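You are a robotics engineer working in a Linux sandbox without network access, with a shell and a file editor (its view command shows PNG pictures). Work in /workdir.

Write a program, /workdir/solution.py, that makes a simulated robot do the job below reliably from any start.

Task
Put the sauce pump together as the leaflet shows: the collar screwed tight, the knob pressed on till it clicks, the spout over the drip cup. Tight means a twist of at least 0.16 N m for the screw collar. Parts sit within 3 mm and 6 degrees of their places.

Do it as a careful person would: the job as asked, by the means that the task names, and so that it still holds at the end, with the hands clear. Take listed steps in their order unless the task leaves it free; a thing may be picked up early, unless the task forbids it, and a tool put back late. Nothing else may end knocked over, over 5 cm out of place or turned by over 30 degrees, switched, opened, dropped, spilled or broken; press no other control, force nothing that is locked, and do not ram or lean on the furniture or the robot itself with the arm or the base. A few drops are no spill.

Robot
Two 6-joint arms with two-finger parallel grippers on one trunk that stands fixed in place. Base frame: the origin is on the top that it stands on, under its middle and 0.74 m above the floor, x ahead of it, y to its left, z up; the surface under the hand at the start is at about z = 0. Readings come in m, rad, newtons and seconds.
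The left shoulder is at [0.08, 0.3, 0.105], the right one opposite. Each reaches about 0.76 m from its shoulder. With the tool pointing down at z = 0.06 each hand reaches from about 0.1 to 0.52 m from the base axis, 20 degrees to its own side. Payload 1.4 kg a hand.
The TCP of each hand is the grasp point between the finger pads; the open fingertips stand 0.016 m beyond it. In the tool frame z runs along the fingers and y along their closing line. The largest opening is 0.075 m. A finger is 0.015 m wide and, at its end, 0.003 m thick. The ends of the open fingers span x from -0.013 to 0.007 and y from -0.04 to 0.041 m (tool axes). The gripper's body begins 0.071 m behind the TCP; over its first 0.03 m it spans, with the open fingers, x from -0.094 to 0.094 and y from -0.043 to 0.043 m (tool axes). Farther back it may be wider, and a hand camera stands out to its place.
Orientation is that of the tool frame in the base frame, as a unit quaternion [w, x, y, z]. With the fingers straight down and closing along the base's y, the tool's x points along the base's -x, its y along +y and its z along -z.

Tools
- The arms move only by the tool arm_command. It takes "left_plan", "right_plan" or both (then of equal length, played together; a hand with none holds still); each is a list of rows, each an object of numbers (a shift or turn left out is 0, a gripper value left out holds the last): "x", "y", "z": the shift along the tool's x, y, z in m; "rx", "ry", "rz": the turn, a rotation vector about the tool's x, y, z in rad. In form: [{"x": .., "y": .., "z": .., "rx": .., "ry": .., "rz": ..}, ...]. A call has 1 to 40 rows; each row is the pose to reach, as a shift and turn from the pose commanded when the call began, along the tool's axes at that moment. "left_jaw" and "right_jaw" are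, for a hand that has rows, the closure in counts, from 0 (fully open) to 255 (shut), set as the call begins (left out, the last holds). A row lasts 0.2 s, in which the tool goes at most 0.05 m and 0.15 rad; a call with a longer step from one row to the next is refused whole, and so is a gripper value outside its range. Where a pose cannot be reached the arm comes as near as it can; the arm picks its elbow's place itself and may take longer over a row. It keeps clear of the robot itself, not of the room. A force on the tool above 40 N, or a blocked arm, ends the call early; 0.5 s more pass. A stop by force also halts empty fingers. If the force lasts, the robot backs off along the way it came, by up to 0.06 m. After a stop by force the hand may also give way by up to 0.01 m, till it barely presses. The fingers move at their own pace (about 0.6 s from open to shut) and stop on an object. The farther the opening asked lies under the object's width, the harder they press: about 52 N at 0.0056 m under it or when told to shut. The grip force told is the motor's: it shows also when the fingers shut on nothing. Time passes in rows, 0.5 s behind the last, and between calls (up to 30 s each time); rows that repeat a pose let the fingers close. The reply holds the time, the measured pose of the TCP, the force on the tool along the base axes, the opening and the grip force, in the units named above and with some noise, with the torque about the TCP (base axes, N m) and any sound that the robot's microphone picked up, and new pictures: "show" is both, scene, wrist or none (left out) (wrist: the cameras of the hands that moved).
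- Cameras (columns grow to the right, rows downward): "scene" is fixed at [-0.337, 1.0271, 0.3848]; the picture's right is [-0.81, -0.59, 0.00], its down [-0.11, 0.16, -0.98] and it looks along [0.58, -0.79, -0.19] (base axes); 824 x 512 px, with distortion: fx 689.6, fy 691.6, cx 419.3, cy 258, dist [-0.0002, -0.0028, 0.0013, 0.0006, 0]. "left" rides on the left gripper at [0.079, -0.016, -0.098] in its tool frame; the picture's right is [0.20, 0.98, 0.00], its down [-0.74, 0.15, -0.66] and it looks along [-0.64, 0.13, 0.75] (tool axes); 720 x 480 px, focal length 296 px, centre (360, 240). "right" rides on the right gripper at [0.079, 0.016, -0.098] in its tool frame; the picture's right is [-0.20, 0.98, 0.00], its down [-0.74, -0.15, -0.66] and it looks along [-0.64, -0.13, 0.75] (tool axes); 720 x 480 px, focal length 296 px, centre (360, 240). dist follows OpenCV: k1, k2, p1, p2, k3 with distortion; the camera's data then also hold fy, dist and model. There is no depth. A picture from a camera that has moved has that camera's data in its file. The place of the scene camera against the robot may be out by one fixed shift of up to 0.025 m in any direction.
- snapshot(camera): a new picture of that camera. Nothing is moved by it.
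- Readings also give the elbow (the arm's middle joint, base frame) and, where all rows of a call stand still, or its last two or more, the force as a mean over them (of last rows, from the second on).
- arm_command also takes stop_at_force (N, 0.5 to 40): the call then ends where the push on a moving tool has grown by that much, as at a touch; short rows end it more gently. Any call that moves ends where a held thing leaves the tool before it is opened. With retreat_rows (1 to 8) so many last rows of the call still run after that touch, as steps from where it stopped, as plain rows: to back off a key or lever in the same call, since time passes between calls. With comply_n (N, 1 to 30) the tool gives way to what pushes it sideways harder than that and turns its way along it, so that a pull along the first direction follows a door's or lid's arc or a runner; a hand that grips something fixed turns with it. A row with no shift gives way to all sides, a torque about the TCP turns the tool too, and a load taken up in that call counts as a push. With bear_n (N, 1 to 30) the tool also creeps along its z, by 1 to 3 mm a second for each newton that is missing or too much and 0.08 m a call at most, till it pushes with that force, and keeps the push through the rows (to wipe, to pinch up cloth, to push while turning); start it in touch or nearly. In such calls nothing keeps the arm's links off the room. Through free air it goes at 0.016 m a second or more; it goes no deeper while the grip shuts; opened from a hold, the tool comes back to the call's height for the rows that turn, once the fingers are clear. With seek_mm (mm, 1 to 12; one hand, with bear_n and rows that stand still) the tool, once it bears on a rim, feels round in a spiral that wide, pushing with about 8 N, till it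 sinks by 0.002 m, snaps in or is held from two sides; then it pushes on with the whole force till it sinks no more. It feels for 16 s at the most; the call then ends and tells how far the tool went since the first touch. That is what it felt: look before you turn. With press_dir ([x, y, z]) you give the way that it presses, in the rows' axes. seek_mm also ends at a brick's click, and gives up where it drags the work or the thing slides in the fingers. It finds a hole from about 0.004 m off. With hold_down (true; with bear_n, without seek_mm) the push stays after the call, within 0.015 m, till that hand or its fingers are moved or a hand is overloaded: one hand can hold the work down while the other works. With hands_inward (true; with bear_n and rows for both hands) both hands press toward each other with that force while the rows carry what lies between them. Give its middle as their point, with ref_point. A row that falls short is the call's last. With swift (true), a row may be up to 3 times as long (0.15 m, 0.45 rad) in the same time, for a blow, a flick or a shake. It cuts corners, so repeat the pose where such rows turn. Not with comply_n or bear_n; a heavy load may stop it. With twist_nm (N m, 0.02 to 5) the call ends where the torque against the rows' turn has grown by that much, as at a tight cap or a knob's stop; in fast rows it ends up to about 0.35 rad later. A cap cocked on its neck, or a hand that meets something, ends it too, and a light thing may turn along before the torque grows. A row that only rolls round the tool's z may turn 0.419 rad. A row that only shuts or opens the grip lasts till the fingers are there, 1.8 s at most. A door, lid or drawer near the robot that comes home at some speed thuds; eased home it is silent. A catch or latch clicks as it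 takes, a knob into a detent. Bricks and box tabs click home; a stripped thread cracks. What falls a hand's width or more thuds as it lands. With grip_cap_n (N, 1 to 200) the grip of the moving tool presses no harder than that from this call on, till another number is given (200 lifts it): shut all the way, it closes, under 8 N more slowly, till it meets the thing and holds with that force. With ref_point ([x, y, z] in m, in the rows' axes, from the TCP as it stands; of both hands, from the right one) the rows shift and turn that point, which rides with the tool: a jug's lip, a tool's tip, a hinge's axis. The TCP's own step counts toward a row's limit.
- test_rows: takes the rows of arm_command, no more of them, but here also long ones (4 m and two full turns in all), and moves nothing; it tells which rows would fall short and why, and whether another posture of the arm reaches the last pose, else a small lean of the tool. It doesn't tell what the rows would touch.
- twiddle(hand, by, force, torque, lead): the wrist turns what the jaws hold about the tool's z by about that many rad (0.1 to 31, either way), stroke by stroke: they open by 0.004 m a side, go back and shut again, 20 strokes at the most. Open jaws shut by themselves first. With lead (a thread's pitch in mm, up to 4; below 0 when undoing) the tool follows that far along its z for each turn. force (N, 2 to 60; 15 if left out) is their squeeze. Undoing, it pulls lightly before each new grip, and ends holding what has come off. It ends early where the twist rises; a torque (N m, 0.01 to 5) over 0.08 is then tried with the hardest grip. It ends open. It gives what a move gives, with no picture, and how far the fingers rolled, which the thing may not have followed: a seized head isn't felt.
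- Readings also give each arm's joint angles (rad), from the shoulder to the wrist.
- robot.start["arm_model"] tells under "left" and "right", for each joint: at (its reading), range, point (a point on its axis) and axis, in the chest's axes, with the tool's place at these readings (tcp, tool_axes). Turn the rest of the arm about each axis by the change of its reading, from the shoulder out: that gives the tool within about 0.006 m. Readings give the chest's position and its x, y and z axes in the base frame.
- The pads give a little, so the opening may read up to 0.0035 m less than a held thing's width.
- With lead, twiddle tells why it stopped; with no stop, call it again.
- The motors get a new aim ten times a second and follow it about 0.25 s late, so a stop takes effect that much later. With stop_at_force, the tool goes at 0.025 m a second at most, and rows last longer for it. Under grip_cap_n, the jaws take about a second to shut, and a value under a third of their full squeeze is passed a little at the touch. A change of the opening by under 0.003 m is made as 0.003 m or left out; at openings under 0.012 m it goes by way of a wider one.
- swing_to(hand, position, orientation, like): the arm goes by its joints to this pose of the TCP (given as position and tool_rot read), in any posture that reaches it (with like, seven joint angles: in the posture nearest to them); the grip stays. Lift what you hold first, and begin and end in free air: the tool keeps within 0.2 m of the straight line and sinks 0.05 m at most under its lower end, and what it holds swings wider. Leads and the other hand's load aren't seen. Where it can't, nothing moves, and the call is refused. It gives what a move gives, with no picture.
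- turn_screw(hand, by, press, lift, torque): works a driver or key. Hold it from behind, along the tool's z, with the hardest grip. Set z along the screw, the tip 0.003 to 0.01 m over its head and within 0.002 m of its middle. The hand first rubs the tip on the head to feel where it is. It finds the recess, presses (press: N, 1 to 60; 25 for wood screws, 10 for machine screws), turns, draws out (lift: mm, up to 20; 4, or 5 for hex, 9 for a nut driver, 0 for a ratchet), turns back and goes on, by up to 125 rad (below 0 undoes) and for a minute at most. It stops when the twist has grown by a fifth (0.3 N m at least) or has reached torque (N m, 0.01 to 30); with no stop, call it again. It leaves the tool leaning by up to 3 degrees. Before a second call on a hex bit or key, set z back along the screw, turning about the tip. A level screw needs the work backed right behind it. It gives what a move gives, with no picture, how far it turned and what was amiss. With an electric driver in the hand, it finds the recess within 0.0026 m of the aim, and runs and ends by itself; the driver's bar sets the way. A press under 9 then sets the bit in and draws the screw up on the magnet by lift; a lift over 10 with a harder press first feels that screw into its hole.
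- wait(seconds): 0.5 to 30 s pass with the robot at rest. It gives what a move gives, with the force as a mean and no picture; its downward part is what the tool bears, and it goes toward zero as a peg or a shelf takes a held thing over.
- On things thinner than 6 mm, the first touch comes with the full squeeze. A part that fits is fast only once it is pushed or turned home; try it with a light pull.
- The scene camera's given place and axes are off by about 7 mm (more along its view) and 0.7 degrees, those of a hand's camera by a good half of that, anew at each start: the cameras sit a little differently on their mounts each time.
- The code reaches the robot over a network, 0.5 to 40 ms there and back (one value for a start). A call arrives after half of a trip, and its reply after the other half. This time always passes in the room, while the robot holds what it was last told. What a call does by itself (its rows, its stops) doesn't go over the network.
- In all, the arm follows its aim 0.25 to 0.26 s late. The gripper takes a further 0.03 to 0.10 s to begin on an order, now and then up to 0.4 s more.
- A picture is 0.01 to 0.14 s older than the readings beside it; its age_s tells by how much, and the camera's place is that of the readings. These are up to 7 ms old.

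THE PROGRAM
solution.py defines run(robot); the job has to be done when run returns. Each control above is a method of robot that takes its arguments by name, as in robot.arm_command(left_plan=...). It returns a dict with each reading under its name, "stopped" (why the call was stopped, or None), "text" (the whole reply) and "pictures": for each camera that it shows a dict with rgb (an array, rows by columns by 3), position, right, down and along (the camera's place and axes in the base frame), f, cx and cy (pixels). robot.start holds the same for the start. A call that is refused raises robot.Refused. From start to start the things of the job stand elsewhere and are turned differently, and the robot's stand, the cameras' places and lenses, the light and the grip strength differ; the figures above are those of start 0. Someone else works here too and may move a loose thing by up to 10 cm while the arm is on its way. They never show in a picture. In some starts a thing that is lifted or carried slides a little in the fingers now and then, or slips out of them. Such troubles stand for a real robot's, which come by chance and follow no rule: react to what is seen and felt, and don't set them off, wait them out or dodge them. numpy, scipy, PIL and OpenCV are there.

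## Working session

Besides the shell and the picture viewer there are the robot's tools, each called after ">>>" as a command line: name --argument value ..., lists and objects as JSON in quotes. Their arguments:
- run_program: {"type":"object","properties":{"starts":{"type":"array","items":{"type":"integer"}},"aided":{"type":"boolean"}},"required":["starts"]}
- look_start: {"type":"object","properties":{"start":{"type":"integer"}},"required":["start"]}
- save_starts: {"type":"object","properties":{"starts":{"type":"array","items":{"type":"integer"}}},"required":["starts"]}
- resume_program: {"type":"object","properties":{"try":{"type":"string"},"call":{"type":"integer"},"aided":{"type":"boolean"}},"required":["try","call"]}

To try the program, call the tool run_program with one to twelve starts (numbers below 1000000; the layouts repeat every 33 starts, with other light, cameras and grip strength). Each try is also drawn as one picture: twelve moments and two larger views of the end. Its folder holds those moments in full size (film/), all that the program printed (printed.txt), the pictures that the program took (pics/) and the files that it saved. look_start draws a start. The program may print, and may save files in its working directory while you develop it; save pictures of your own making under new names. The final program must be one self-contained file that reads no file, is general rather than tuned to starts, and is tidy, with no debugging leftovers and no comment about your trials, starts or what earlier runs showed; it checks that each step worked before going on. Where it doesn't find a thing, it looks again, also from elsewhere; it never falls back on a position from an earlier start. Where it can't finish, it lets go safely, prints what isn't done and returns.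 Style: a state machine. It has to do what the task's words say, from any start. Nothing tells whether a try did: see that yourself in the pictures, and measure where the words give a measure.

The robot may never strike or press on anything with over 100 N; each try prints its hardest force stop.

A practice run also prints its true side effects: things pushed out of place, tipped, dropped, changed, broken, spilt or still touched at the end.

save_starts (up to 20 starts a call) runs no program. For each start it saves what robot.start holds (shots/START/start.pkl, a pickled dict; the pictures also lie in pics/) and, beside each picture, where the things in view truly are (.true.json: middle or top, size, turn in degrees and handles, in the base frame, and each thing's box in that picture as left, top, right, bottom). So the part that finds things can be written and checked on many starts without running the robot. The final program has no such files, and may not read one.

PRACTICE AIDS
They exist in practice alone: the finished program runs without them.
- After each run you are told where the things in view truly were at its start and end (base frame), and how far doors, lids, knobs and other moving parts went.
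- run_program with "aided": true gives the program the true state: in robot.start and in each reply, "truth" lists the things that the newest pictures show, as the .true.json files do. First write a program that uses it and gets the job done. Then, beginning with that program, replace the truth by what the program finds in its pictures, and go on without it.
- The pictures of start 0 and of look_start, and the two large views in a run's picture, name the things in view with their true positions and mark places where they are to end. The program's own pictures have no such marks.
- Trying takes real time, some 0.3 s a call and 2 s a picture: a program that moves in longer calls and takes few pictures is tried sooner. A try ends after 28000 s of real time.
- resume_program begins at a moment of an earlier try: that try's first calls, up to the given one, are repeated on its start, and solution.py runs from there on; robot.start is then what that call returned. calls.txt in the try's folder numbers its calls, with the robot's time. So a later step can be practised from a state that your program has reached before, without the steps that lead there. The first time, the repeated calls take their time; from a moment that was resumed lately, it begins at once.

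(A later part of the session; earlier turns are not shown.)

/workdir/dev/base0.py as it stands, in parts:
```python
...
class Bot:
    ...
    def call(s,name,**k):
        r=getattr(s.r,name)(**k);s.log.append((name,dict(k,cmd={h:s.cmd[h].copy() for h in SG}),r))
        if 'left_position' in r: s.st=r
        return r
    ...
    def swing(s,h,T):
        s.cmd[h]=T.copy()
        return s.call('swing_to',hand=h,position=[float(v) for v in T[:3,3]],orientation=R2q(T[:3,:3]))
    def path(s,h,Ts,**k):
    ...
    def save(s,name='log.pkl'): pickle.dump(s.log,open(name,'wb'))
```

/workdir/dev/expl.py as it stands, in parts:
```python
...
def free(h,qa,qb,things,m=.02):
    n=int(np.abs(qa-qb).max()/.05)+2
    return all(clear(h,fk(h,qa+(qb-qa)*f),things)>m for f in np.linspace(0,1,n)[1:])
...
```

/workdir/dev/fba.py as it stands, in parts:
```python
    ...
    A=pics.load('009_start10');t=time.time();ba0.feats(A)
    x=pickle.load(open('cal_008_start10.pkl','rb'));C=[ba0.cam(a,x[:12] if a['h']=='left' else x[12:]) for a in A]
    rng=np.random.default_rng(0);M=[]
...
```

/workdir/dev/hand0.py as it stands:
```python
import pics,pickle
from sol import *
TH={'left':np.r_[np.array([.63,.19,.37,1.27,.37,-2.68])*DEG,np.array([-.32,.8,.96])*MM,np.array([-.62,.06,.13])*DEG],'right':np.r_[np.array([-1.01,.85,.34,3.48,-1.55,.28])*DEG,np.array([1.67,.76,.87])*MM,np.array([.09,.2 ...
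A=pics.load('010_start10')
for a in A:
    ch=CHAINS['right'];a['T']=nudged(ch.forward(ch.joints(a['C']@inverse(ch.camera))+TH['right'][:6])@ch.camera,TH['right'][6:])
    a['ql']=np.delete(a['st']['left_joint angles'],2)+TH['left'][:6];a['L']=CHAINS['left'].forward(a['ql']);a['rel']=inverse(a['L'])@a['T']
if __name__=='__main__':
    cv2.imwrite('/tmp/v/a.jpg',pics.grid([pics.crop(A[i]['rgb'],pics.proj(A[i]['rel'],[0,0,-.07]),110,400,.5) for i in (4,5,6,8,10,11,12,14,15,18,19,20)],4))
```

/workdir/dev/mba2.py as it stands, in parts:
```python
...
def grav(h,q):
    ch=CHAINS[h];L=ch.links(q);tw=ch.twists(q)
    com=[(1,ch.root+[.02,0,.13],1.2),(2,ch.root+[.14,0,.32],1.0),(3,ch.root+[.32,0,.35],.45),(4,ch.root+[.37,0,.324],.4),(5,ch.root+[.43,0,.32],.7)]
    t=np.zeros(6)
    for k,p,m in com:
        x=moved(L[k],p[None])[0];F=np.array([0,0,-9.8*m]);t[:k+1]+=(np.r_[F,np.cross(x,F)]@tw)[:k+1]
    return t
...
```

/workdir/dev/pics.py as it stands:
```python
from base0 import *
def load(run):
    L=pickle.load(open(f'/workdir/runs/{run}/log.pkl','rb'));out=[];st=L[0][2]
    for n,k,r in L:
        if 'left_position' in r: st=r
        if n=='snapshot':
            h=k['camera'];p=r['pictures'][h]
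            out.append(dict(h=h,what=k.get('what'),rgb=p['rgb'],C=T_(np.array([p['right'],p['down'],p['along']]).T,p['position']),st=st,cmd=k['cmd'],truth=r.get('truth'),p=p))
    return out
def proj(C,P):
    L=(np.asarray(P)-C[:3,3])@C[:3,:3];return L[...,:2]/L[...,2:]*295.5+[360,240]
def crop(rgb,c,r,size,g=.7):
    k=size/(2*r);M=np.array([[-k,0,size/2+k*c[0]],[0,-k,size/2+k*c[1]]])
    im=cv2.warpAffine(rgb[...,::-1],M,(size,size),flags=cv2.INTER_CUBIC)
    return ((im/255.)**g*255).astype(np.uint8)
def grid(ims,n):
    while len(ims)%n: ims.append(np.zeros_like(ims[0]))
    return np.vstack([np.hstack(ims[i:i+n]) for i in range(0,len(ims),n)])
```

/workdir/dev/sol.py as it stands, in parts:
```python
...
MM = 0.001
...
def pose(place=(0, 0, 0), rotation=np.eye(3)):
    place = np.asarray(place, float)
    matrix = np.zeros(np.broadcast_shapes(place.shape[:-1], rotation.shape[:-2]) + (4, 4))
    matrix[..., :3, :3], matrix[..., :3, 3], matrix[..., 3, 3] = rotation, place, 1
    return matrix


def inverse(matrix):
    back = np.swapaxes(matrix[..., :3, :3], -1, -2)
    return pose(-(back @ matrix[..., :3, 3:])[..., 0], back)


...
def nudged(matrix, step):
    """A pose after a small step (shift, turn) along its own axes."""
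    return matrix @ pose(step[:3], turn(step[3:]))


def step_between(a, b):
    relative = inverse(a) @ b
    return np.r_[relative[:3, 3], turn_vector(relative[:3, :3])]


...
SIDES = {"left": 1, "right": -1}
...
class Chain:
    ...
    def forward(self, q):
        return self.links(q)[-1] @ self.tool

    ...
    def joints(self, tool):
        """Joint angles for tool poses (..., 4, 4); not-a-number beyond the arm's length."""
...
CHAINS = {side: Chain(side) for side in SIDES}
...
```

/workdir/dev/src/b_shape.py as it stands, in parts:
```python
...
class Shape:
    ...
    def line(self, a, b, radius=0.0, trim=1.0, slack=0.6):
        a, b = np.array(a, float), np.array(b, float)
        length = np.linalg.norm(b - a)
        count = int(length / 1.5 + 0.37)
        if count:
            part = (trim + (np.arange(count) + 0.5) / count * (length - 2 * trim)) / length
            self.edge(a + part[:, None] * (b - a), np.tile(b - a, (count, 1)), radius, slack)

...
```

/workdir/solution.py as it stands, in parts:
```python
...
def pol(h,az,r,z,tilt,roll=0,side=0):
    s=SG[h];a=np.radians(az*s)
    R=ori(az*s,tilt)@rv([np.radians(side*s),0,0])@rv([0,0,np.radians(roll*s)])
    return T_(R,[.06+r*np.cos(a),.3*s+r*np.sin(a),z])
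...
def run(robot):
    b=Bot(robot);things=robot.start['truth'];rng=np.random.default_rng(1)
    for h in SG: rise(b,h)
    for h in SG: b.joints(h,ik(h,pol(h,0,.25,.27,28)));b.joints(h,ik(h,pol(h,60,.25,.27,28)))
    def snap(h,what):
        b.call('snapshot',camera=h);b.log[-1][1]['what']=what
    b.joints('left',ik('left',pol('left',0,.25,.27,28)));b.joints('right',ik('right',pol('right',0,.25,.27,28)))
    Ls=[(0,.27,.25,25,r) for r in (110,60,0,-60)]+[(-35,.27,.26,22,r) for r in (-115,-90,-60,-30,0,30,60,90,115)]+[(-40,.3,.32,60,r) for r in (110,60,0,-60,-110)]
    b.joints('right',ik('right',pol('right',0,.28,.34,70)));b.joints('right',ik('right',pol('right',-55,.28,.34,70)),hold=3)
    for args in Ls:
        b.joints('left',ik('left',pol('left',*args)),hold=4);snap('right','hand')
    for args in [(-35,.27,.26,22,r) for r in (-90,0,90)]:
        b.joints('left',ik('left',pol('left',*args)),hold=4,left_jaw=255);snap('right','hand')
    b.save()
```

View /tmp/v/a.jpg

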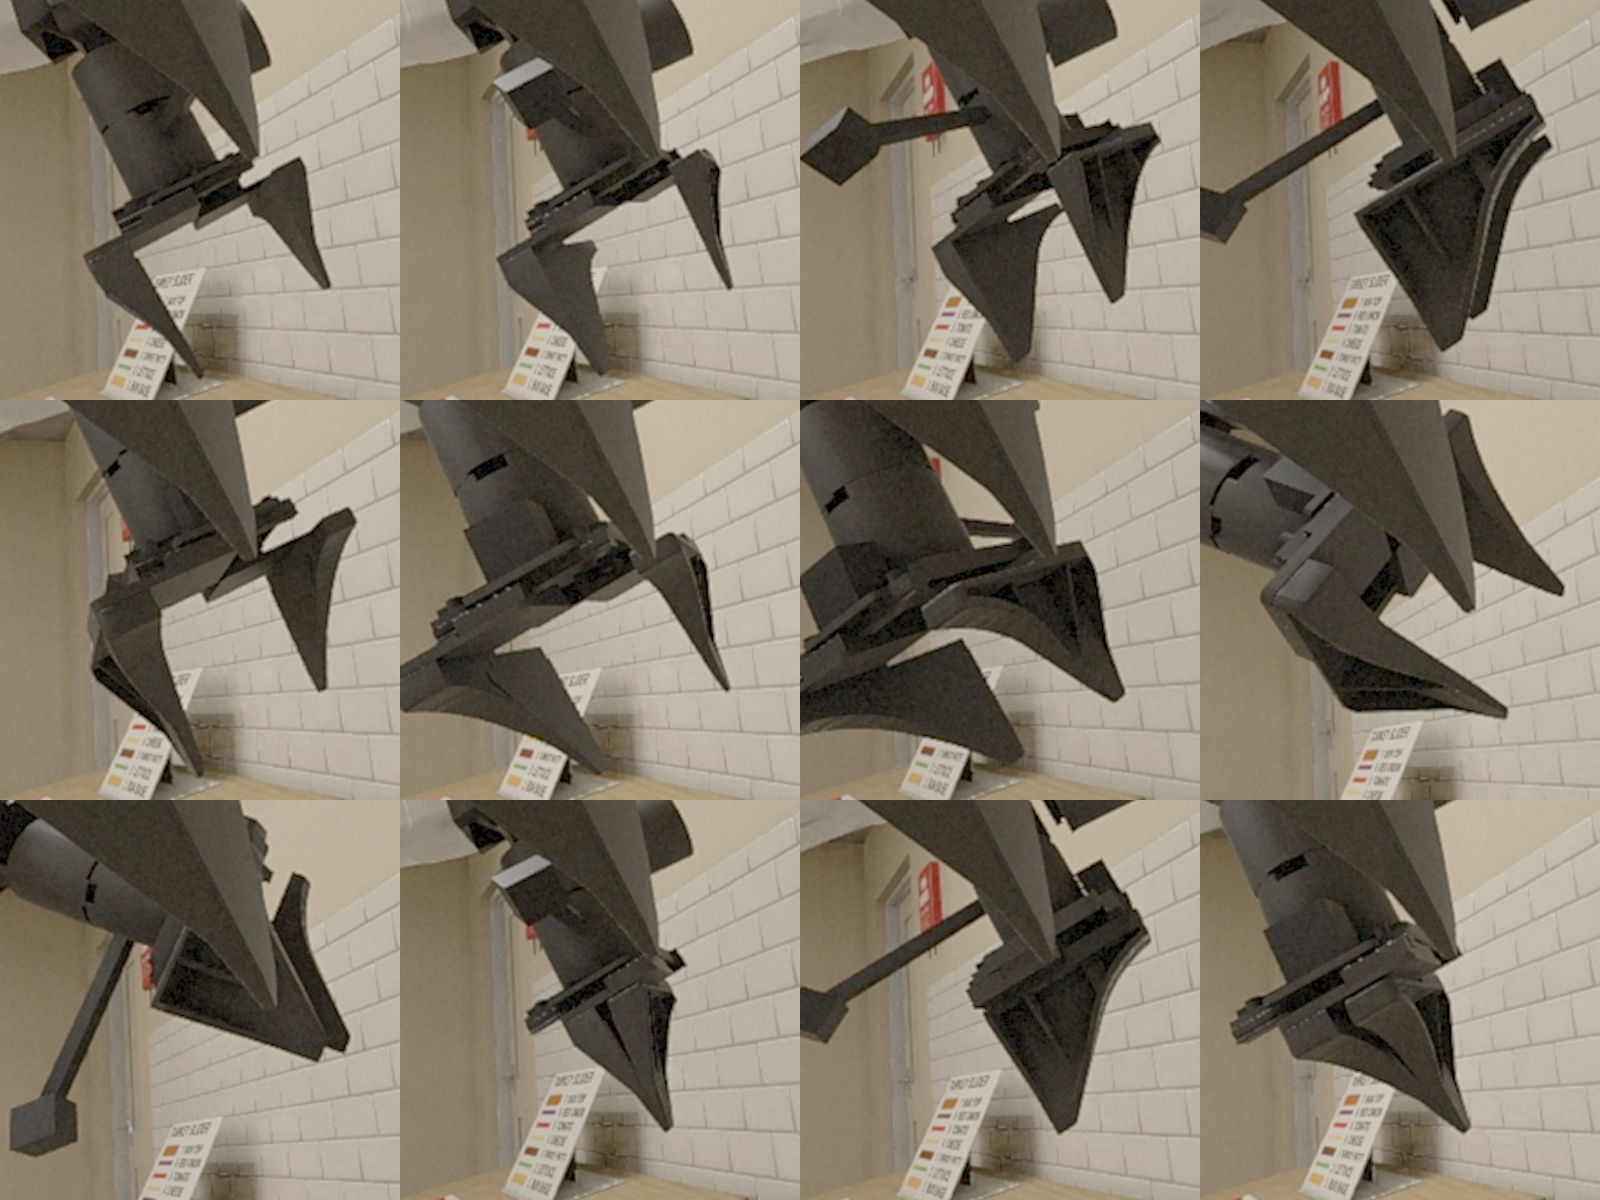

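```bash
cd /workdir/dev; cat > hand1.py <<'E'
from hand0 import *
xs=np.arange(-130,120,2);ys=np.arange(-100,101,2);zs=np.arange(-170,25,2)
G=np.stack(np.meshgrid(xs,ys,zs,indexing='ij'),-1).reshape(-1,3)*MM;free=np.zeros(len(G),int)
for a in A[:18]:
    g=cv2.GaussianBlur(a['rgb'].astype(np.float32),(0,0),.7);m=((g[...,0]>75)&(g[...,0]-g[...,2]>8))
    uv=np.rint(pics.proj(a['rel'],G)-.5).astype(int);k=(uv>=0).all(1)&(uv<[720,480]).all(1)
    free[k]+=m[uv[k,1],uv[k,0]]
V=(free<2).reshape(len(xs),len(ys),len(zs))
ims=[]
for z in (14,8,0,-10,-20,-30,-40,-50,-56,-62,-68,-76,-84,-92,-100,-110,-130,-150):
    s=V[:,:,list(zs).index(z)];im=cv2.cvtColor(cv2.resize(255-s.astype(np.uint8)*160,None,fx=2.6,fy=2.6,interpolation=0),cv2.COLOR_GRAY2BGR)
    for v in range(-120,120,20):
        cv2.line(im,(0,int((v+131)*1.3)),(999,int((v+131)*1.3)),(0,0,255) if v==0 else (220,200,200),1);cv2.line(im,(int((v+101)*1.3),0),(int((v+101)*1.3),999),(0,0,255) if v==0 else (220,200,200),1)
    cv2.putText(im,str(z),(5,20),0,.7,(0,0,0),2);ims.append(im)
    h=s[:,ys>20]
    if h.any(): print(z,'x',xs[h.any(1)][[0,-1]],'y',ys[ys>20][h.any(0)][[0,-1]])
cv2.imwrite('/tmp/v/a.png',pics.grid(ims,6))
J=[a for a in pics.load('008_start10') if a['what']=='jaw' and a['h']=='left']
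print([a['st']['left_opening'] for a in J])
ims=[]
for a in (J[0],J[2]):
    im=cv2.resize(((a['rgb'][140:,100:660,::-1]/255.)**.45*255).astype(np.uint8),None,fx=2.5,fy=2.5,interpolation=cv2.INTER_CUBIC);ims.append(im)
cv2.imwrite('/tmp/v/b.jpg',np.vstack(ims))
E
python hand1.py
```

```text
8 x [-6  4] y [38 40]
0 x [-14   4] y [36 42]
-10 x [-24   6] y [36 44]
-20 x [-32   6] y [38 48]
-30 x [-44   6] y [40 52]
-40 x [-56   6] y [38 58]
-50 x [-72   8] y [38 62]
-56 x [-92   8] y [40 62]
-62 x [-96   8] y [38 62]
-68 x [-78  12] y [22 62]
-76 x [-90  10] y [22 56]
-84 x [-96   4] y [22 52]
-92 x [-86 -18] y [22 40]
-100 x [-86 -28] y [22 30]
-110 x [-88 -30] y [22 28]
-130 x [-72  56] y [22 34]
-150 x [-122   30] y [22 56]
[0.075, 0.0501, 0.0249, 0.0, 0.075]
```

View /tmp/v/a.png

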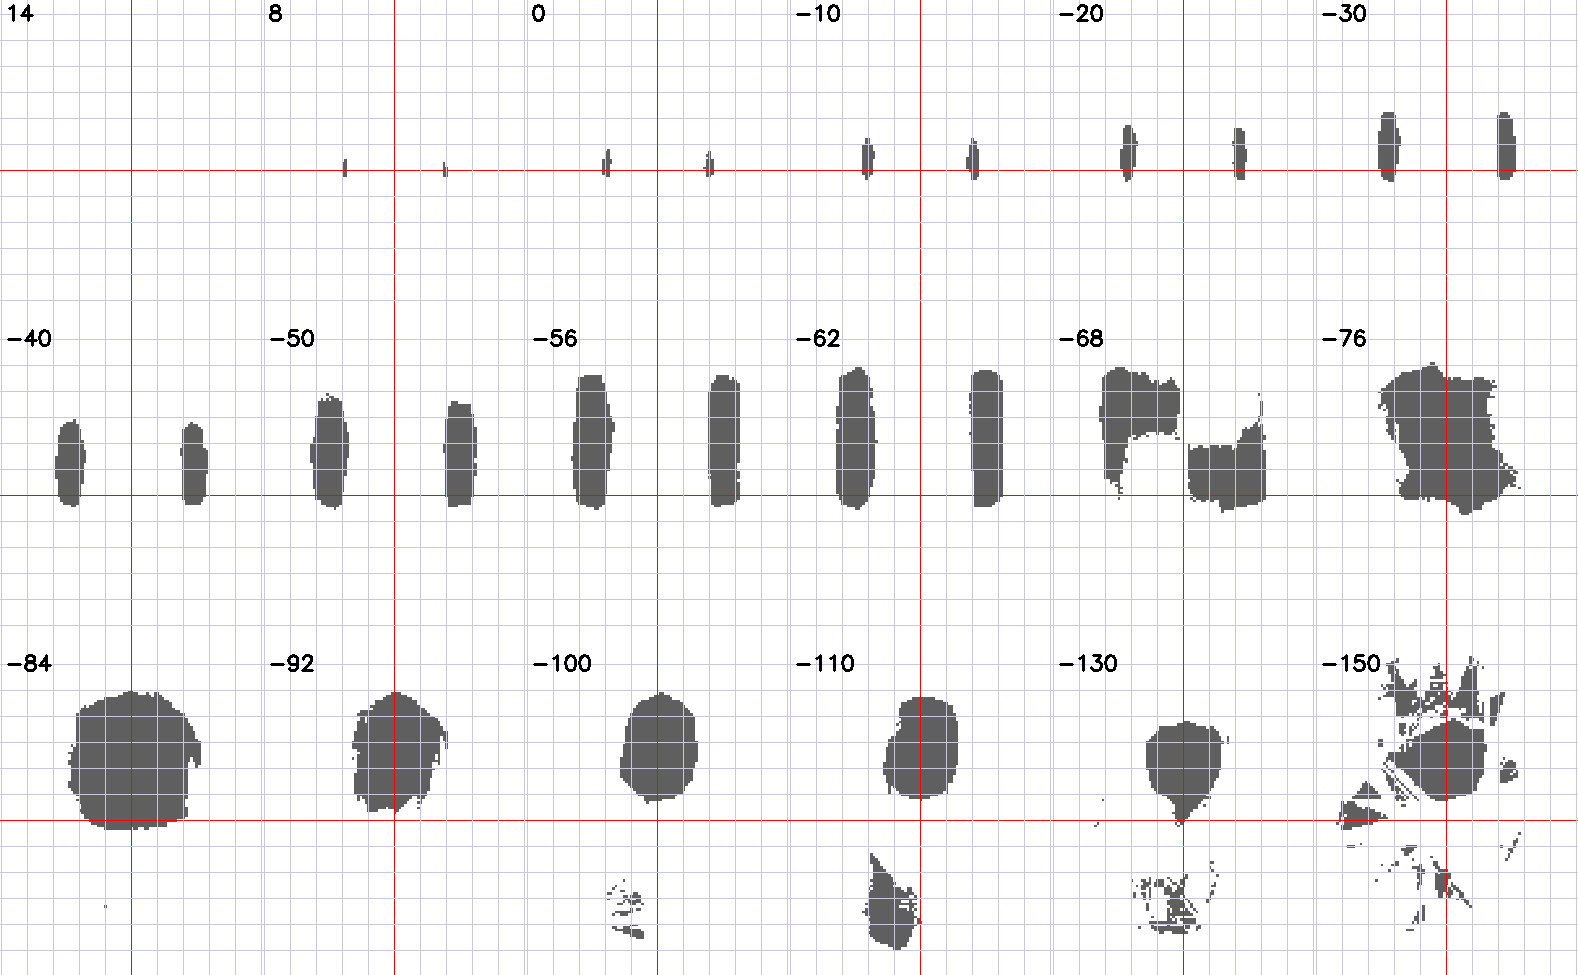

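View /tmp/v/b.jpg

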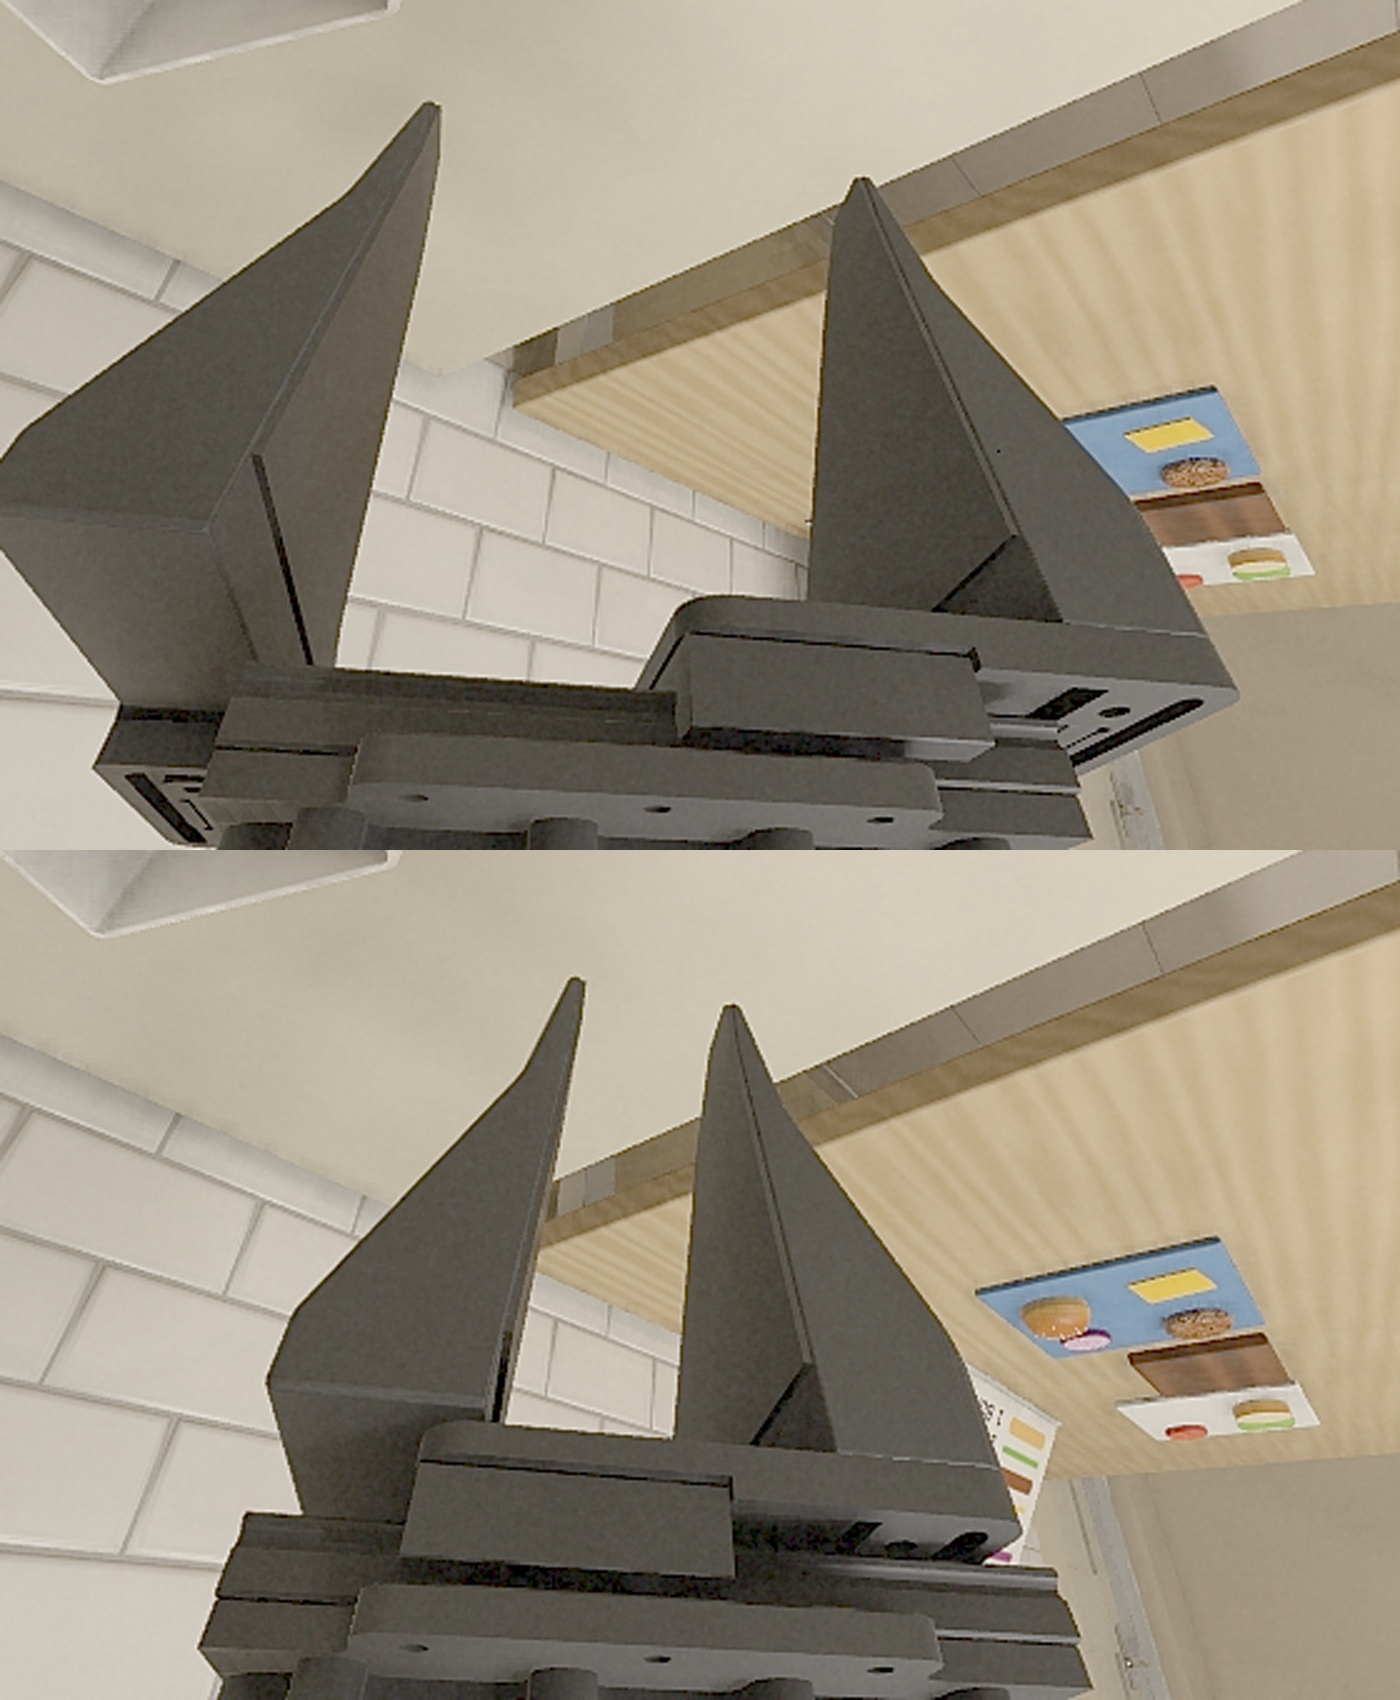

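```bash
cd /workdir/dev
cat > lag.py <<'E'
import pickle
from sol import *
from mba2 import grav
np.set_printoptions(precision=1,suppress=True,linewidth=170)
F=pickle.load(open('fba.pkl','rb'));A=F['A']
for h in SIDES:
    B=[a for a in A if a['h']==h];ch=CHAINS[h]
    q=np.array([ch.joints(a['C']@inverse(ch.camera)) for a in B]);c=np.array([ch.joints(a['cmd'][h]) for a in B]);qs=np.array([np.delete(a['st'][h+'_joint angles'],2) for a in B]);tau=np.array([grav(h,x) for x in q])
    print(h,'snapshot-vs-reply',np.abs(q-qs).max(0)*1e3,np.abs(q-qs).mean(0)*1e3)
    for j in range(6):
        k=np.arange(49,len(B));k=k[np.abs(c[k,j]-c[k-1,j])>.03];s=np.sign(c[k,j]-c[k-1,j]);l=(c-q)[k,j]*1e3
        print(j,'up %.1f +-%.1f down %.1f +-%.1f'%(l[s>0].mean(),l[s>0].std(),l[s<0].mean(),l[s<0].std()),'slope tau',np.linalg.lstsq(np.c_[s,s*0+1,tau[k,j],s*np.abs(tau[k,j])],l,rcond=None)[0])
    if h=='right':
        for i in range(48): print(B[i]['what'],(c[i]-c[2])*1e3,(q[i]-c[2])*1e3) if i<8 or 16<=i<32 else 0
E
python lag.py; grep -n "arm_command" ../runs/009_start10/calls.txt | sed -n 20,21p | cut -c1-400; python - <<'E'
import pickle
L=pickle.load(open('/workdir/runs/009_start10/log.pkl','rb'))
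print(L[40][0],L[40][2]['text'][:1500]);print(L[41][0],L[41][2]['text'][:1500])
for n,k,r in L:
    if n=='test_rows': print(r);break
E
```

```text
left snapshot-vs-reply [3.7 4.9 6.2 5.6 3.1 2.2] [1.5 2.1 3.4 3.  1.1 0.7]
0 up 0.3 +-4.6 down 0.1 +-4.2 slope tau [0.1 0.2 0.  0. ]
1 up 3.1 +-5.2 down -4.1 +-3.3 slope tau [ 3.1  2.8 -0.7  0.2]
2 up 3.8 +-4.4 down -0.8 +-9.4 slope tau [ 17.9 -22.6   4.2  -2.8]
3 up 5.9 +-3.5 down -14.3 +-5.4 slope tau [-3.2  7.6 -9.7 11.3]
4 up 8.1 +-2.7 down -7.5 +-3.7 slope tau [  8.7   0.3  -9.6 -13.3]
5 up 8.6 +-4.3 down -10.6 +-3.2 slope tau [   9.5   -1.4 -351.6 -247.5]
right snapshot-vs-reply [4.6 3.3 5.3 5.4 3.  5.2] [1.8 1.3 2.  2.7 0.7 1.5]
0 up -3.3 +-4.1 down -2.1 +-4.1 slope tau [-0.6 -2.7  0.   0. ]
1 up 3.0 +-5.3 down -3.8 +-4.7 slope tau [ 9.1  6.  -0.9 -0.8]
2 up 5.0 +-7.8 down 1.4 +-7.5 slope tau [-37.3  20.3  -3.1   6.9]
3 up 3.4 +-6.0 down -16.2 +-6.0 slope tau [  3.7 -14.7   8.    6.1]
4 up 8.1 +-2.9 down -8.1 +-4.1 slope tau [8.  0.2 5.7 3.8]
5 up 9.2 +-4.2 down -13.2 +-3.9 slope tau [   9.8   -1.4 -209.5   -7.6]
j0 [30.  0. -0.  0.  0.  0.] [38.9 -0.3 -3.9 11.7 -1.5 16.4]
j0 [12.5  0.  -0.   0.   0.  -0. ] [17.6  4.  -5.8 11.6 -2.3 11.1]
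j0 [0. 0. 0. 0. 0. 0.] [ 7.   4.  -6.7 11.  -1.4 10.4]
j0 [-12.5   0.   -0.    0.    0.   -0. ] [-5.   4.2 -7.5 11.3 -0.8 10. ]
j0 [-30.   0.  -0.   0.  -0.  -0.] [-24.3   2.9  -1.8  10.7  -1.3   7.9]
j0 [-12.5   0.   -0.    0.    0.   -0. ] [-11.5   3.2  -0.3   7.4  -1.7   9.5]
j0 [0. 0. 0. 0. 0. 0.] [ 0.8  3.8 -0.9  6.7 -1.8 10.4]
j0 [12.5  0.  -0.   0.   0.  -0. ] [17.3  5.  -4.3  7.  -0.7 10.6]
j2 [-0.  0. 30.  0.  0. -0.] [ 2.7  8.7 18.2  6.3 -2.3  4.1]
j2 [-0.   0.  12.5 -0.   0.  -0. ] [-1.2  5.1 10.4  6.3 -2.6  4.7]
j2 [0. 0. 0. 0. 0. 0.] [ 1.   5.4 -7.2  6.7 -2.2  3.8]
j2 [ -0.    0.  -12.5   0.   -0.   -0. ] [  2.2   5.5 -13.4   6.8  -1.    4.9]
j2 [ -0.   0. -30.   0.   0.  -0.] [  3.4   1.4 -29.4   6.   -0.3   5.4]
j2 [ -0.    0.  -12.5   0.   -0.   -0. ] [  1.4   1.4 -15.7   7.3  -1.7   4.7]
j2 [0. 0. 0. 0. 0. 0.] [ 7.   0.6  0.8  6.5 -0.1  5.7]
j2 [-0.   0.  12.5 -0.   0.  -0. ] [ 5.  -1.7 16.9  5.6 -1.4  5.9]
j3 [-0.  0.  0. 60.  0. -0.] [ 7.   0.8  1.2 50.3 -1.6  4.9]
j3 [-0.  0.  0. 25.  0. -0.] [ 8.5  0.3  2.  35.4 -0.6  5.8]
j3 [0. 0. 0. 0. 0. 0.] [ 7.6  2.3 -0.7 12.9 -0.7  5.4]
j3 [ -0.   0.   0. -25.   0.  -0.] [  7.    1.9  -2.1 -13.5  -0.4   6.1]
j3 [ -0.   0.  -0. -60.  -0.  -0.] [  4.7   1.6  -1.  -46.4   0.    4.2]
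j3 [ -0.   0.   0. -25.   0.  -0.] [  3.4   0.4   1.4 -31.   -0.2   5.3]
j3 [0. 0. 0. 0. 0. 0.] [ 2.9 -0.3  1.8 -9.  -1.2  4.8]
j3 [-0.  0.  0. 25.  0. -0.] [ 3.3 -2.8  7.3 13.  -1.4  5.6]
34:34 34.1 s arm_command
36:36 35.7 s arm_command
arm_command clock: 39.0
left_position: [0.3047, 0.1859, 0.232]
left_tool_rot: [0.179, 0.211, 0.96, -0.041]
left_wrist_force: [-2.2, 0.5, -1.2]
left_mean force: [-1.96, 0.68, -1.84]
left_ft_torque: [-0.02, 0.01, -0.01]
left_opening: 0.075
left_grasp_force: 0.1
left_joint angles: [0.435, -0.098, 0.0, 1.482, 1.386, 1.569, 0.002]
left_elbow: [0.0551, 0.3019, 0.3682]
right_position: [0.1856, -0.5174, 0.2691]
right_tool_rot: [0.21, 0.483, 0.841, -0.122]
right_wrist_force: [0.6, 0.1, 1.5]
right_mean force: [0.3, -0.04, 0.42]
right_ft_torque: [-0.04, -0.02, 0.01]
right_opening: 0.075
right_grasp_force: 0.1
right_joint angles: [-1.045, -0.206, 0.0, 1.436, 1.421, 1.573, -0.003]
right_elbow: [0.043, -0.27, 0.3629]
left joints allow a turn about the tool's z of: [2.094, -2.094]
chest position: [0.0, 0.0, 0.1051]
chest axes: [[1.0, 0.0, 0.0], [0.0, 1.0, 0.0], [0.0, 0.0, 1.0]]
snapshot taken
{'stopped': None, 'text': 'every row is in reach', 'every row is in reach': '', 'truth': [{'name': 'pump base', 'centre': [0.342, 0.039, 0.019], 'size': [0.11, 0.21, 0.037], 'yaw': 88.0, 'tilt': 0, 'foot_top_z': [0.0, 0.037]}, {'name': 'sauce jar', 'centre': [0.378, 0.386, 0.05], 'size': [0.058, 0.12, 0.1], 'yaw': -114.0, 'tilt': 0, 'foot_top_z': [0.0, 0.1]}, {'name': 'drip cup', 'centre': [0.166, 0.113, 0.01], 'size': [0.058, 0.05, 0.02], 'yaw': -132.0, 'tilt': 0, 'foot_top_z': [0.0, 0.02]}, {'name': 'pump lid', 'centre': [0.399, 0.233, 0.007], 'size': [0.058, 0.12, 0.014], 'yaw': -94.0, 'tilt': 0, 'foot_top_z': [0.0, 0.014]}, {'name': 'pump barrel', 'centre': [0.225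, 0.257, 0.052], 'size': [0.048, 0.048, 0.104], 'yaw': 118.0, 'tilt': 0, 'foot_top_z': [0.0, 0.104]}, {'name': 'valve ball', 'centre': [0.464, 0.165, 0.008], 'size': [0.016, 0.016, 0.016], 'yaw': 14.0, 'tilt': 0, 'foot_top_z': [0.0, 0.016]}, {'name': 'pump spring', 'centre': [0.42, 0.135, 0.031], 'size': [0.024, 0.024, 0.062], 'yaw': -14.0, 'tilt': 0, 'foot_top_z': [0.0, 0.062]}, {'name': 'pump plunger', 'centre': [0.519, -0.239, 0.043], 'size': [0.024, 0.024, 0.085], 'yaw': 122.0, 'tilt': 0, 'foot_top_z': [0.0, 0.085]}, {'name': 'portion ring', 'centre': [0.398, -0.38, 0.007], 'size': [0.026, 0.026, 0.014], 'yaw': -154.0, 'tilt': 0, 'foot_top_z': [0.0, 0.014]}, {'name': 'pump spout', 'centre': [0.38, -0.292, 0.077], 'size': [0.026, 0.087, 0.14], 'yaw': -94.0, 'tilt': 2, 'foot_top_z': [0.006, 0.149]}, {'name': 'screw collar', 'centre': [0.135, -0.235, 0.009], 'size': [0.042, 0.042, 0.018], 'yaw': -93.0, 'tilt': 0, 'foot_top_z': [0.0, 0.018]}, {'name': 'pump knob', 'centre': [0.178, -0.098, 0.014], 'size': [0.04, 0.04, 0.028], 'yaw': -76.0, 'tilt': 0, 'foot_top_z': [0.0, 0.028]}, {'name': 'leaflet', 'centre': [0.602, 0.073, 0.133], 'size': [0.42, 0.193, 0.265], 'yaw': -89.0, 'tilt': 0, 'foot_top_z': [0.0, 0.265]}, {'name': 'drying holder', 'centre': [0.401, -0.218, 0.029], 'size': [0.2, 0.07, 0.058], 'yaw': -92.0, 'tilt': 0, 'foot_top_z': [0.0, 0.058]}], 'pictures': {}}
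```

```bash
cd /workdir/dev; cat > lag2.py <<'E'
import pickle,pics
from sol import *
np.set_printoptions(precision=1,suppress=True,linewidth=190)
F=pickle.load(open('fba.pkl','rb'));A=F['A']
for h in SIDES:
    B=[a for a in A if a['h']==h];ch=CHAINS[h]
    q=np.array([ch.joints(a['C']@inverse(ch.camera)) for a in B]);qs=np.array([np.delete(a['st'][h+'_joint angles'],2) for a in B])
    Tr=np.array([pose(a['st'][h+'_position'],pics.q2R(a['st'][h+'_tool_rot'])) for a in B]);qp=ch.joints(Tr);c=np.array([ch.joints(a['cmd'][h]) for a in B])
    print('cam-joints',(q-qs).mean(0)*1e3,(q-qs).std(0)*1e3,'pose-joints',(qp-qs).mean(0)*1e3,(qp-qs).std(0)*1e3)
    d=np.array([step_between(ch.forward(x)@ch.camera,a['C']) for x,a in zip(qs,B)]);print(' cam step',d.mean(0)*1e3,d.std(0)*1e3)
    d=np.array([step_between(ch.forward(x),t) for x,t in zip(qs,Tr)]);print(' tool step',d.mean(0)*1e3,d.std(0)*1e3)
    if h=='right':
        for i in range(32): print(B[i]['what'],(c[i]-c[2])*1e3,(qs[i]-c[2])*1e3,(q[i]-qs[i])*1e3)
L=pickle.load(open('/workdir/runs/009_start10/log.pkl','rb'));print({k:v for k,v in L[41][2]['pictures']['left'].items() if k!='rgb'})
E
python lag2.py
```

```text
cam-joints [-1.4  2.1 -3.4  3.  -0.9 -0.4] [0.9 0.8 1.1 1.  1.  0.8] pose-joints [-0.   0.  -0.2 -0.1  0.1  0. ] [0.9 1.1 1.5 1.4 1.4 1.1]
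 cam step [ 0.1  0.5  0.   1.7  0.7 -0.5] [0.2 0.2 0.3 1.  0.8 0.8]
 tool step [-0.1  0.  -0.  -0.1 -0.3 -0. ] [0.3 0.2 0.2 1.3 1.2 1.1]
cam-joints [ 1.7  1.2 -2.   2.7 -0.2  1.3] [1.1 0.9 1.3 1.  1.  1.1] pose-joints [ 0.  -0.  -0.1  0.2 -0.   0.3] [0.8 1.1 1.3 1.3 1.  0.9]
 cam step [ 0.5  0.2 -0.2  1.9  0.7  0.3] [0.2 0.2 0.2 1.  0.9 0.8]
 tool step [-0.   0.  -0.  -0.1 -0.   0.2] [0.2 0.2 0.2 0.9 1.3 1.1]
j0 [30.  0. -0.  0.  0.  0.] [36.7 -0.7 -2.3  9.4 -1.8 16. ] [ 2.2  0.4 -1.6  2.3  0.3  0.4]
j0 [12.5  0.  -0.   0.   0.  -0. ] [15.7  2.3 -2.3  9.4 -1.8 10. ] [ 1.9  1.7 -3.5  2.2 -0.5  1.1]
j0 [0. 0. 0. 0. 0. 0.] [ 5.7  2.3 -6.3  9.4 -1.8  9. ] [ 1.3  1.6 -0.4  1.7  0.4  1.4]
j0 [-12.5   0.   -0.    0.    0.   -0. ] [-7.3  2.3 -6.3  9.4  0.2  9. ] [ 2.3  1.9 -1.2  1.9 -1.   1. ]
j0 [-30.   0.  -0.   0.  -0.  -0.] [-24.3   2.3  -1.3   9.4   0.2   7. ] [ 0.1  0.6 -0.5  1.4 -1.5  0.9]
j0 [-12.5   0.   -0.    0.    0.   -0. ] [-14.3   2.3   2.7   5.4  -1.8   9. ] [ 2.9  0.9 -2.9  2.   0.1  0.5]
j0 [0. 0. 0. 0. 0. 0.] [-1.3  2.3  0.7  4.4 -1.8  9. ] [ 2.2  1.5 -1.5  2.3 -0.   1.4]
j0 [12.5  0.  -0.   0.   0.  -0. ] [15.7  4.3 -2.3  4.4  0.2  9. ] [ 1.6  0.6 -2.   2.6 -0.9  1.6]
j1 [-0. 30.  0.  0.  0. -0.] [-0.3 28.3  0.7  2.4 -1.8  9. ] [ 2.8  2.  -1.   2.4 -0.5  0.2]
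j1 [-0.  12.5 -0.   0.   0.  -0. ] [-0.3 14.3 -1.3  4.4 -1.8  5. ] [ 1.9  0.5 -0.9  1.6 -0.3  1. ]
j1 [0. 0. 0. 0. 0. 0.] [-0.3  4.3 -2.3  4.4 -1.8  5. ] [ 2.1  2.  -1.7  1.6 -0.1  2. ]
j1 [ -0.  -12.5  -0.    0.    0.   -0. ] [-1.3 -7.7 -1.3  4.4 -1.8  3. ] [ 0.9  0.6 -1.5  2.6 -0.5  1.3]
j1 [ -0. -30.   0.   0.   0.  -0.] [ -0.3 -21.7  -4.3   5.4   0.2   3. ] [ 2.8  1.5 -2.9  3.1 -0.6  2.8]
j1 [ -0.  -12.5  -0.    0.    0.   -0. ] [ -0.3 -11.7  -4.3   5.4  -1.8   3. ] [ 2.9  2.1 -2.3  1.8 -0.   2.3]
j1 [0. 0. 0. 0. 0. 0.] [-0.3 -2.7  0.7  4.4 -1.8  3. ] [ 2.1  0.4 -0.9  2.4 -0.   2.2]
j1 [-0.  12.5 -0.   0.   0.  -0. ] [5.7 9.3 2.7 4.4 0.2 3. ] [ 1.   1.2 -2.2  1.2 -0.8  2.6]
j2 [-0.  0. 30.  0.  0. -0.] [ 1.7  7.3 19.7  4.4 -1.8  3. ] [ 1.   1.3 -1.5  1.9 -0.5  1.1]
j2 [-0.   0.  12.5 -0.   0.  -0. ] [-3.3  4.3 11.7  4.4 -1.8  3. ] [ 2.1  0.7 -1.3  1.9 -0.8  1.7]
j2 [0. 0. 0. 0. 0. 0.] [-0.3  4.3 -6.3  4.4 -1.8  3. ] [ 1.4  1.1 -0.9  2.3 -0.4  0.8]
j2 [ -0.    0.  -12.5   0.   -0.   -0. ] [ -0.3   4.3 -11.3   4.4   0.2   3. ] [ 2.5  1.1 -2.   2.4 -1.2  1.9]
j2 [ -0.   0. -30.   0.   0.  -0.] [  1.7   0.3 -29.3   4.4   0.2   3. ] [ 1.7  1.1 -0.1  1.6 -0.5  2.4]
j2 [ -0.    0.  -12.5   0.   -0.   -0. ] [ -0.3  -0.7 -13.3   4.4  -1.8   3. ] [ 1.7  2.1 -2.4  3.   0.1  1.7]
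j2 [0. 0. 0. 0. 0. 0.] [ 5.7 -0.7  2.7  4.4  0.2  5. ] [ 1.4  1.2 -1.9  2.1 -0.3  0.7]
j2 [-0.   0.  12.5 -0.   0.  -0. ] [ 1.7 -2.7 17.7  4.4 -1.8  3. ] [ 3.3  0.9 -0.8  1.2  0.4  2.9]
j3 [-0.  0.  0. 60.  0. -0.] [ 5.7 -0.7  2.7 47.4 -1.8  5. ] [ 1.4  1.4 -1.4  3.   0.2 -0.1]
j3 [-0.  0.  0. 25.  0. -0.] [ 6.7 -0.7  2.7 33.4  0.2  3. ] [ 1.8  0.9 -0.6  2.  -0.8  2.8]
j3 [0. 0. 0. 0. 0. 0.] [ 5.7  2.3 -1.3 11.4  0.2  3. ] [ 1.9 -0.1  0.6  1.5 -0.9  2.4]
j3 [ -0.   0.   0. -25.   0.  -0.] [  3.7   0.3   0.7 -16.6   0.2   3. ] [ 3.4  1.6 -2.8  3.1 -0.6  3.1]
j3 [ -0.   0.  -0. -60.  -0.  -0.] [  3.7   0.3   0.7 -48.6   0.2   3. ] [ 1.1  1.3 -1.6  2.2 -0.2  1.2]
j3 [ -0.   0.   0. -25.   0.  -0.] [  1.7  -0.7   2.7 -32.6   0.2   3. ] [ 1.7  1.1 -1.3  1.6 -0.4  2.3]
j3 [0. 0. 0. 0. 0. 0.] [  1.7  -0.7   4.7 -11.6  -1.8   3. ] [ 1.3  0.4 -2.8  2.6  0.6  1.8]
j3 [-0.  0.  0. 25.  0. -0.] [-0.3 -4.7  7.7 11.4 -1.8  3. ] [ 3.6  1.8 -0.3  1.6  0.4  2.6]
{'position': array([0.2, 0.2, 0.3]), 'right': array([ 0.2,  1. , -0.1]), 'down': array([ 0.5, -0. ,  0.9]), 'along': array([ 0.8, -0.2, -0.5]), 'f': 295.5, 'cx': 360.0, 'cy': 240.0, 'age_s': 0.039}
```

```bash
cd /workdir/dev; cat > lag3.py <<'E'
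import pickle,pics
from sol import *
from hand0 import TH
import PIL.Image
np.set_printoptions(precision=1,suppress=True,linewidth=190)
F=pickle.load(open('fba.pkl','rb'));A=F['A']
for a,c in zip(A,F['C']): a['T']=c
for h in SIDES:
    B=[a for a in A if a['h']==h][:48];ch=CHAINS[h];M=nudged(ch.camera,TH[h][6:])
    qt=np.array([ch.joints(a['T']@inverse(M)) for a in B]);q=np.array([ch.joints(a['C']@inverse(ch.camera)) for a in B]);qs=np.array([np.delete(a['st'][h+'_joint angles'],2) for a in B]);c=np.array([ch.joints(a['cmd'][h]) for a in B])
    f=lambda x:(x-c-(x-c).mean(0))*1e3
    print(h,'sd true-cmd',f(qt).std(0),'cam-cmd',f(q).std(0),'joints-cmd',f(qs).std(0),'true-cam',(f(qt)-f(q)).std(0),'true-joints',(f(qt)-f(qs)).std(0))
    for j in (0,1,2): print(j,'\n',f(qt)[8:36,j],'\n',f(q)[8:36,j],'\n',f(qs)[8:36,j])
E
python lag3.py
```

```text
left sd true-cmd [2.4 3.3 4.2 5.3 4.8 4.9] cam-cmd [2.6 2.7 3.3 4.9 4.  4.6] joints-cmd [2.7 2.8 3.4 4.8 4.  4.7] true-cam [2.1 1.6 2.6 2.  1.3 0.9] true-joints [2.3 1.6 2.8 2.1 1.5 0.9]
0 
 [ 4.4  2.5  2.6 -0.3 -0.5 -1.3 -0.8  0.5  0.1  1.3  2.2  0.3  1.   1.2  1.7  0.8  1.5 -0.2 -0.4  0.1  0.8  1.3  0.8  1.5  0.8  1.5  1.   0.4] 
 [ 0.7  0.3  5.2 -2.1 -3.3 -1.5 -0.2 -1.7 -1.1 -0.7  5.1  0.3  1.9  0.1  0.1  0.1  4.3  3.   1.9  3.   2.1 -0.5  2.2  2.4  3.1 -1.  -0.6  1.2] 
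 [ 0.8  0.8  4.8 -2.2 -2.2 -1.2 -1.2 -2.2 -1.2 -1.2  4.8  0.8  2.8 -1.2  0.8  0.8  4.8  2.8  2.8  2.8  2.8  0.8  0.8  2.8  2.8 -1.2 -1.2  0.8]
1 
 [-3.6  7.6  7.6  3.9  3.6 -9.7 -4.2 -3.6  5.2  8.2  2.9 -0.1 -1.1 -3.1  1.4  1.3 -0.3 -2.   0.3 -0.7  1.9 -2.5 -3.3 -1.3 -2.2 -1.5 -0.8 -1.7] 
 [-3.   6.7  6.   3.7  5.8 -5.3 -4.3 -4.3  3.5  4.   4.7  2.9 -0.4 -0.3  0.6  0.6  0.6  1.1 -0.3 -0.3  1.5 -1.6 -1.6 -2.5 -0.9 -0.9 -0.   0.2] 
 [-3.2  6.3  6.8  3.3  4.8 -5.7 -4.2 -4.7  4.8  4.8  4.8  2.8 -0.2 -0.2 -0.2  0.8  0.8  0.8 -0.2 -0.2  0.8 -2.2 -2.2 -2.2 -0.2 -0.2 -0.2 -0.2]
2 
 [ -1.7  -4.9  -6.4  -1.2   0.8   7.7   0.1  -1.1  -7.4  -6.2   1.3   9.1  11.9  10.9  -1.2 -10.5   1.4   2.6  -0.3   1.1  -7.2   3.    3.1   0.4  -1.7  -3.   -3.9  -1.1] 
 [-1.4 -4.6 -5.7 -1.2 -4.5  2.1  1.5  1.2 -5.7 -0.9 -1.5  2.7  9.5  4.6  0.4 -8.4 -0.4 -2.5 -0.2  0.3 -5.6  2.2  2.5  2.9 -2.1 -3.2 -3.9 -4.3] 
 [-1.2 -4.2 -4.2 -1.2 -3.2  2.8  0.8  0.8 -8.2 -1.7 -1.2  2.3  7.8  4.3  2.8 -8.7 -1.2 -3.2 -1.2 -1.2 -4.2  2.8  2.8  2.8 -3.2 -3.2 -4.2 -4.2]
right sd true-cmd [2.6 2.9 3.6 5.6 4.8 5.8] cam-cmd [2.5 3.  3.8 5.3 3.8 5.3] joints-cmd [2.7 3.  3.7 5.3 3.8 5.4] true-cam [2.2 1.4 2.3 1.8 1.3 1.3] true-joints [2.3 1.4 2.3 1.7 1.4 1.2]
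0 
 [ 0.7 -0.2 -1.6 -1.5 -0.8 -1.1 -0.3  0.5  2.5 -2.4 -2.1 -2.  -1.9 -1.3  0.5  0.3  0.2  0.9  2.4  1.5  1.5  1.3  1.   0.7 -0.7  0.5  0.6  0.7] 
 [-1.  -1.9 -1.7 -3.9 -1.  -0.9 -1.7  3.2 -0.8 -4.7 -2.4 -1.3 -0.1 -2.1  3.5  1.5  3.5  5.   4.1  3.5  1.3 -0.1 -0.5 -0.2 -1.1 -1.1 -2.1  2.4] 
 [-1.9 -1.9 -1.9 -2.9 -1.9 -1.9 -1.9  4.1  0.1 -4.9 -1.9 -1.9  0.1 -1.9  4.1  0.1  4.1  5.1  4.1  2.1  2.1  0.1  0.1 -1.9  0.1 -1.9 -1.9  2.1]
1 
 [-0.7  1.8  6.1  4.9  7.4  0.6 -3.1 -3.3  8.1  5.2  1.3  1.8 -0.1 -1.5  0.3 -0.5 -3.9  0.6  2.5 -0.2 -0.6 -1.  -0.2 -3.8 -1.7 -2.9 -5.5 -3.5] 
 [-1.   1.   5.   4.1  8.5  1.6 -3.6 -3.2  7.3  3.7  4.1  4.2  0.1  0.1 -0.8 -3.1 -0.6 -1.1  1.   0.6  0.3 -0.9 -1.6 -4.2 -2.5 -4.7 -5.1 -1.3] 
 [-1.9  1.6  4.1  4.6  8.1  0.6 -2.9 -3.4  7.1  4.1  4.1  4.1  0.1 -0.9 -0.9 -2.9 -0.9 -0.9  2.1  0.1  0.1 -0.9 -0.9 -4.9 -2.9 -4.9 -4.9 -0.9]
2 
 [ -1.8  -1.6  -5.1  -1.4  -3.   -4.3  -1.1  -0.4 -12.8  -2.6  -0.6   4.6   2.3   0.1  -0.6   2.1   6.9  -0.   -2.4   0.5   2.1   0.1  -0.1   7.8   0.7   3.5   8.3   1.1] 
 [  0.7  -1.3  -3.   -1.8  -6.2  -5.6   0.8   1.4 -10.8  -1.1  -6.2   0.1   1.6  -2.2   1.8   5.4   2.2   3.1   0.3  -1.1   0.1   2.4   2.8   8.3   2.4   5.9   5.9  -0.5] 
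 [  0.2  -1.8  -2.8  -1.8  -4.8  -4.8   0.2   2.2 -10.8  -1.3  -6.8   0.7   0.2  -1.3   2.2   4.7   2.2   2.2  -1.8   0.2   0.2   2.2   4.2   7.2   2.2   5.2   5.2  -1.8]
```

```bash
cd /workdir; python - <<'E'
s=open('/workdir/solution.py').read()
i=s.index("    b.joints('left',ik('left',pol('left',0,.25,.27,28)));b.joints('right'")
s=s[:i]+'''    h='left';b.joints(h,ik(h,pol(h,0,.25,.27,28)));T=pol(h,-25,.33,.22,25);b.joints(h,ik(h,T),hold=3)
    def show(tag):
        d=b.pose(h);print(tag,'%.1f'%b.st['clock'],((d[:3,3]-T[:3,3])*1e3).round(1),((b.q(h)-ik(h,T))*1e3).round(0),b.st[h+'_wrist_force'],b.st.get(h+'_mean force'));snap(h,tag)
    for i in range(8): b.call('wait',seconds=.5);show('wait')
    for i in range(10): b.path(h,[T]);show('row1')
    for i in range(6): b.path(h,[T]*5);show('row5')
    for i in range(4): b.swing(h,T);show('swing')
    for z in (-.002,-.004,-.006,-.008,-.01,-.015,-.02,-.025,-.02,-.015,-.01,-.005,0): b.path(h,[T_(T[:3,:3],T[:3,3]+[0,0,z])]*2);show('z%.3f'%z)
    b.save()
'''
open('/workdir/solution.py','w').write(s)
E
```

```text
(no output)
```

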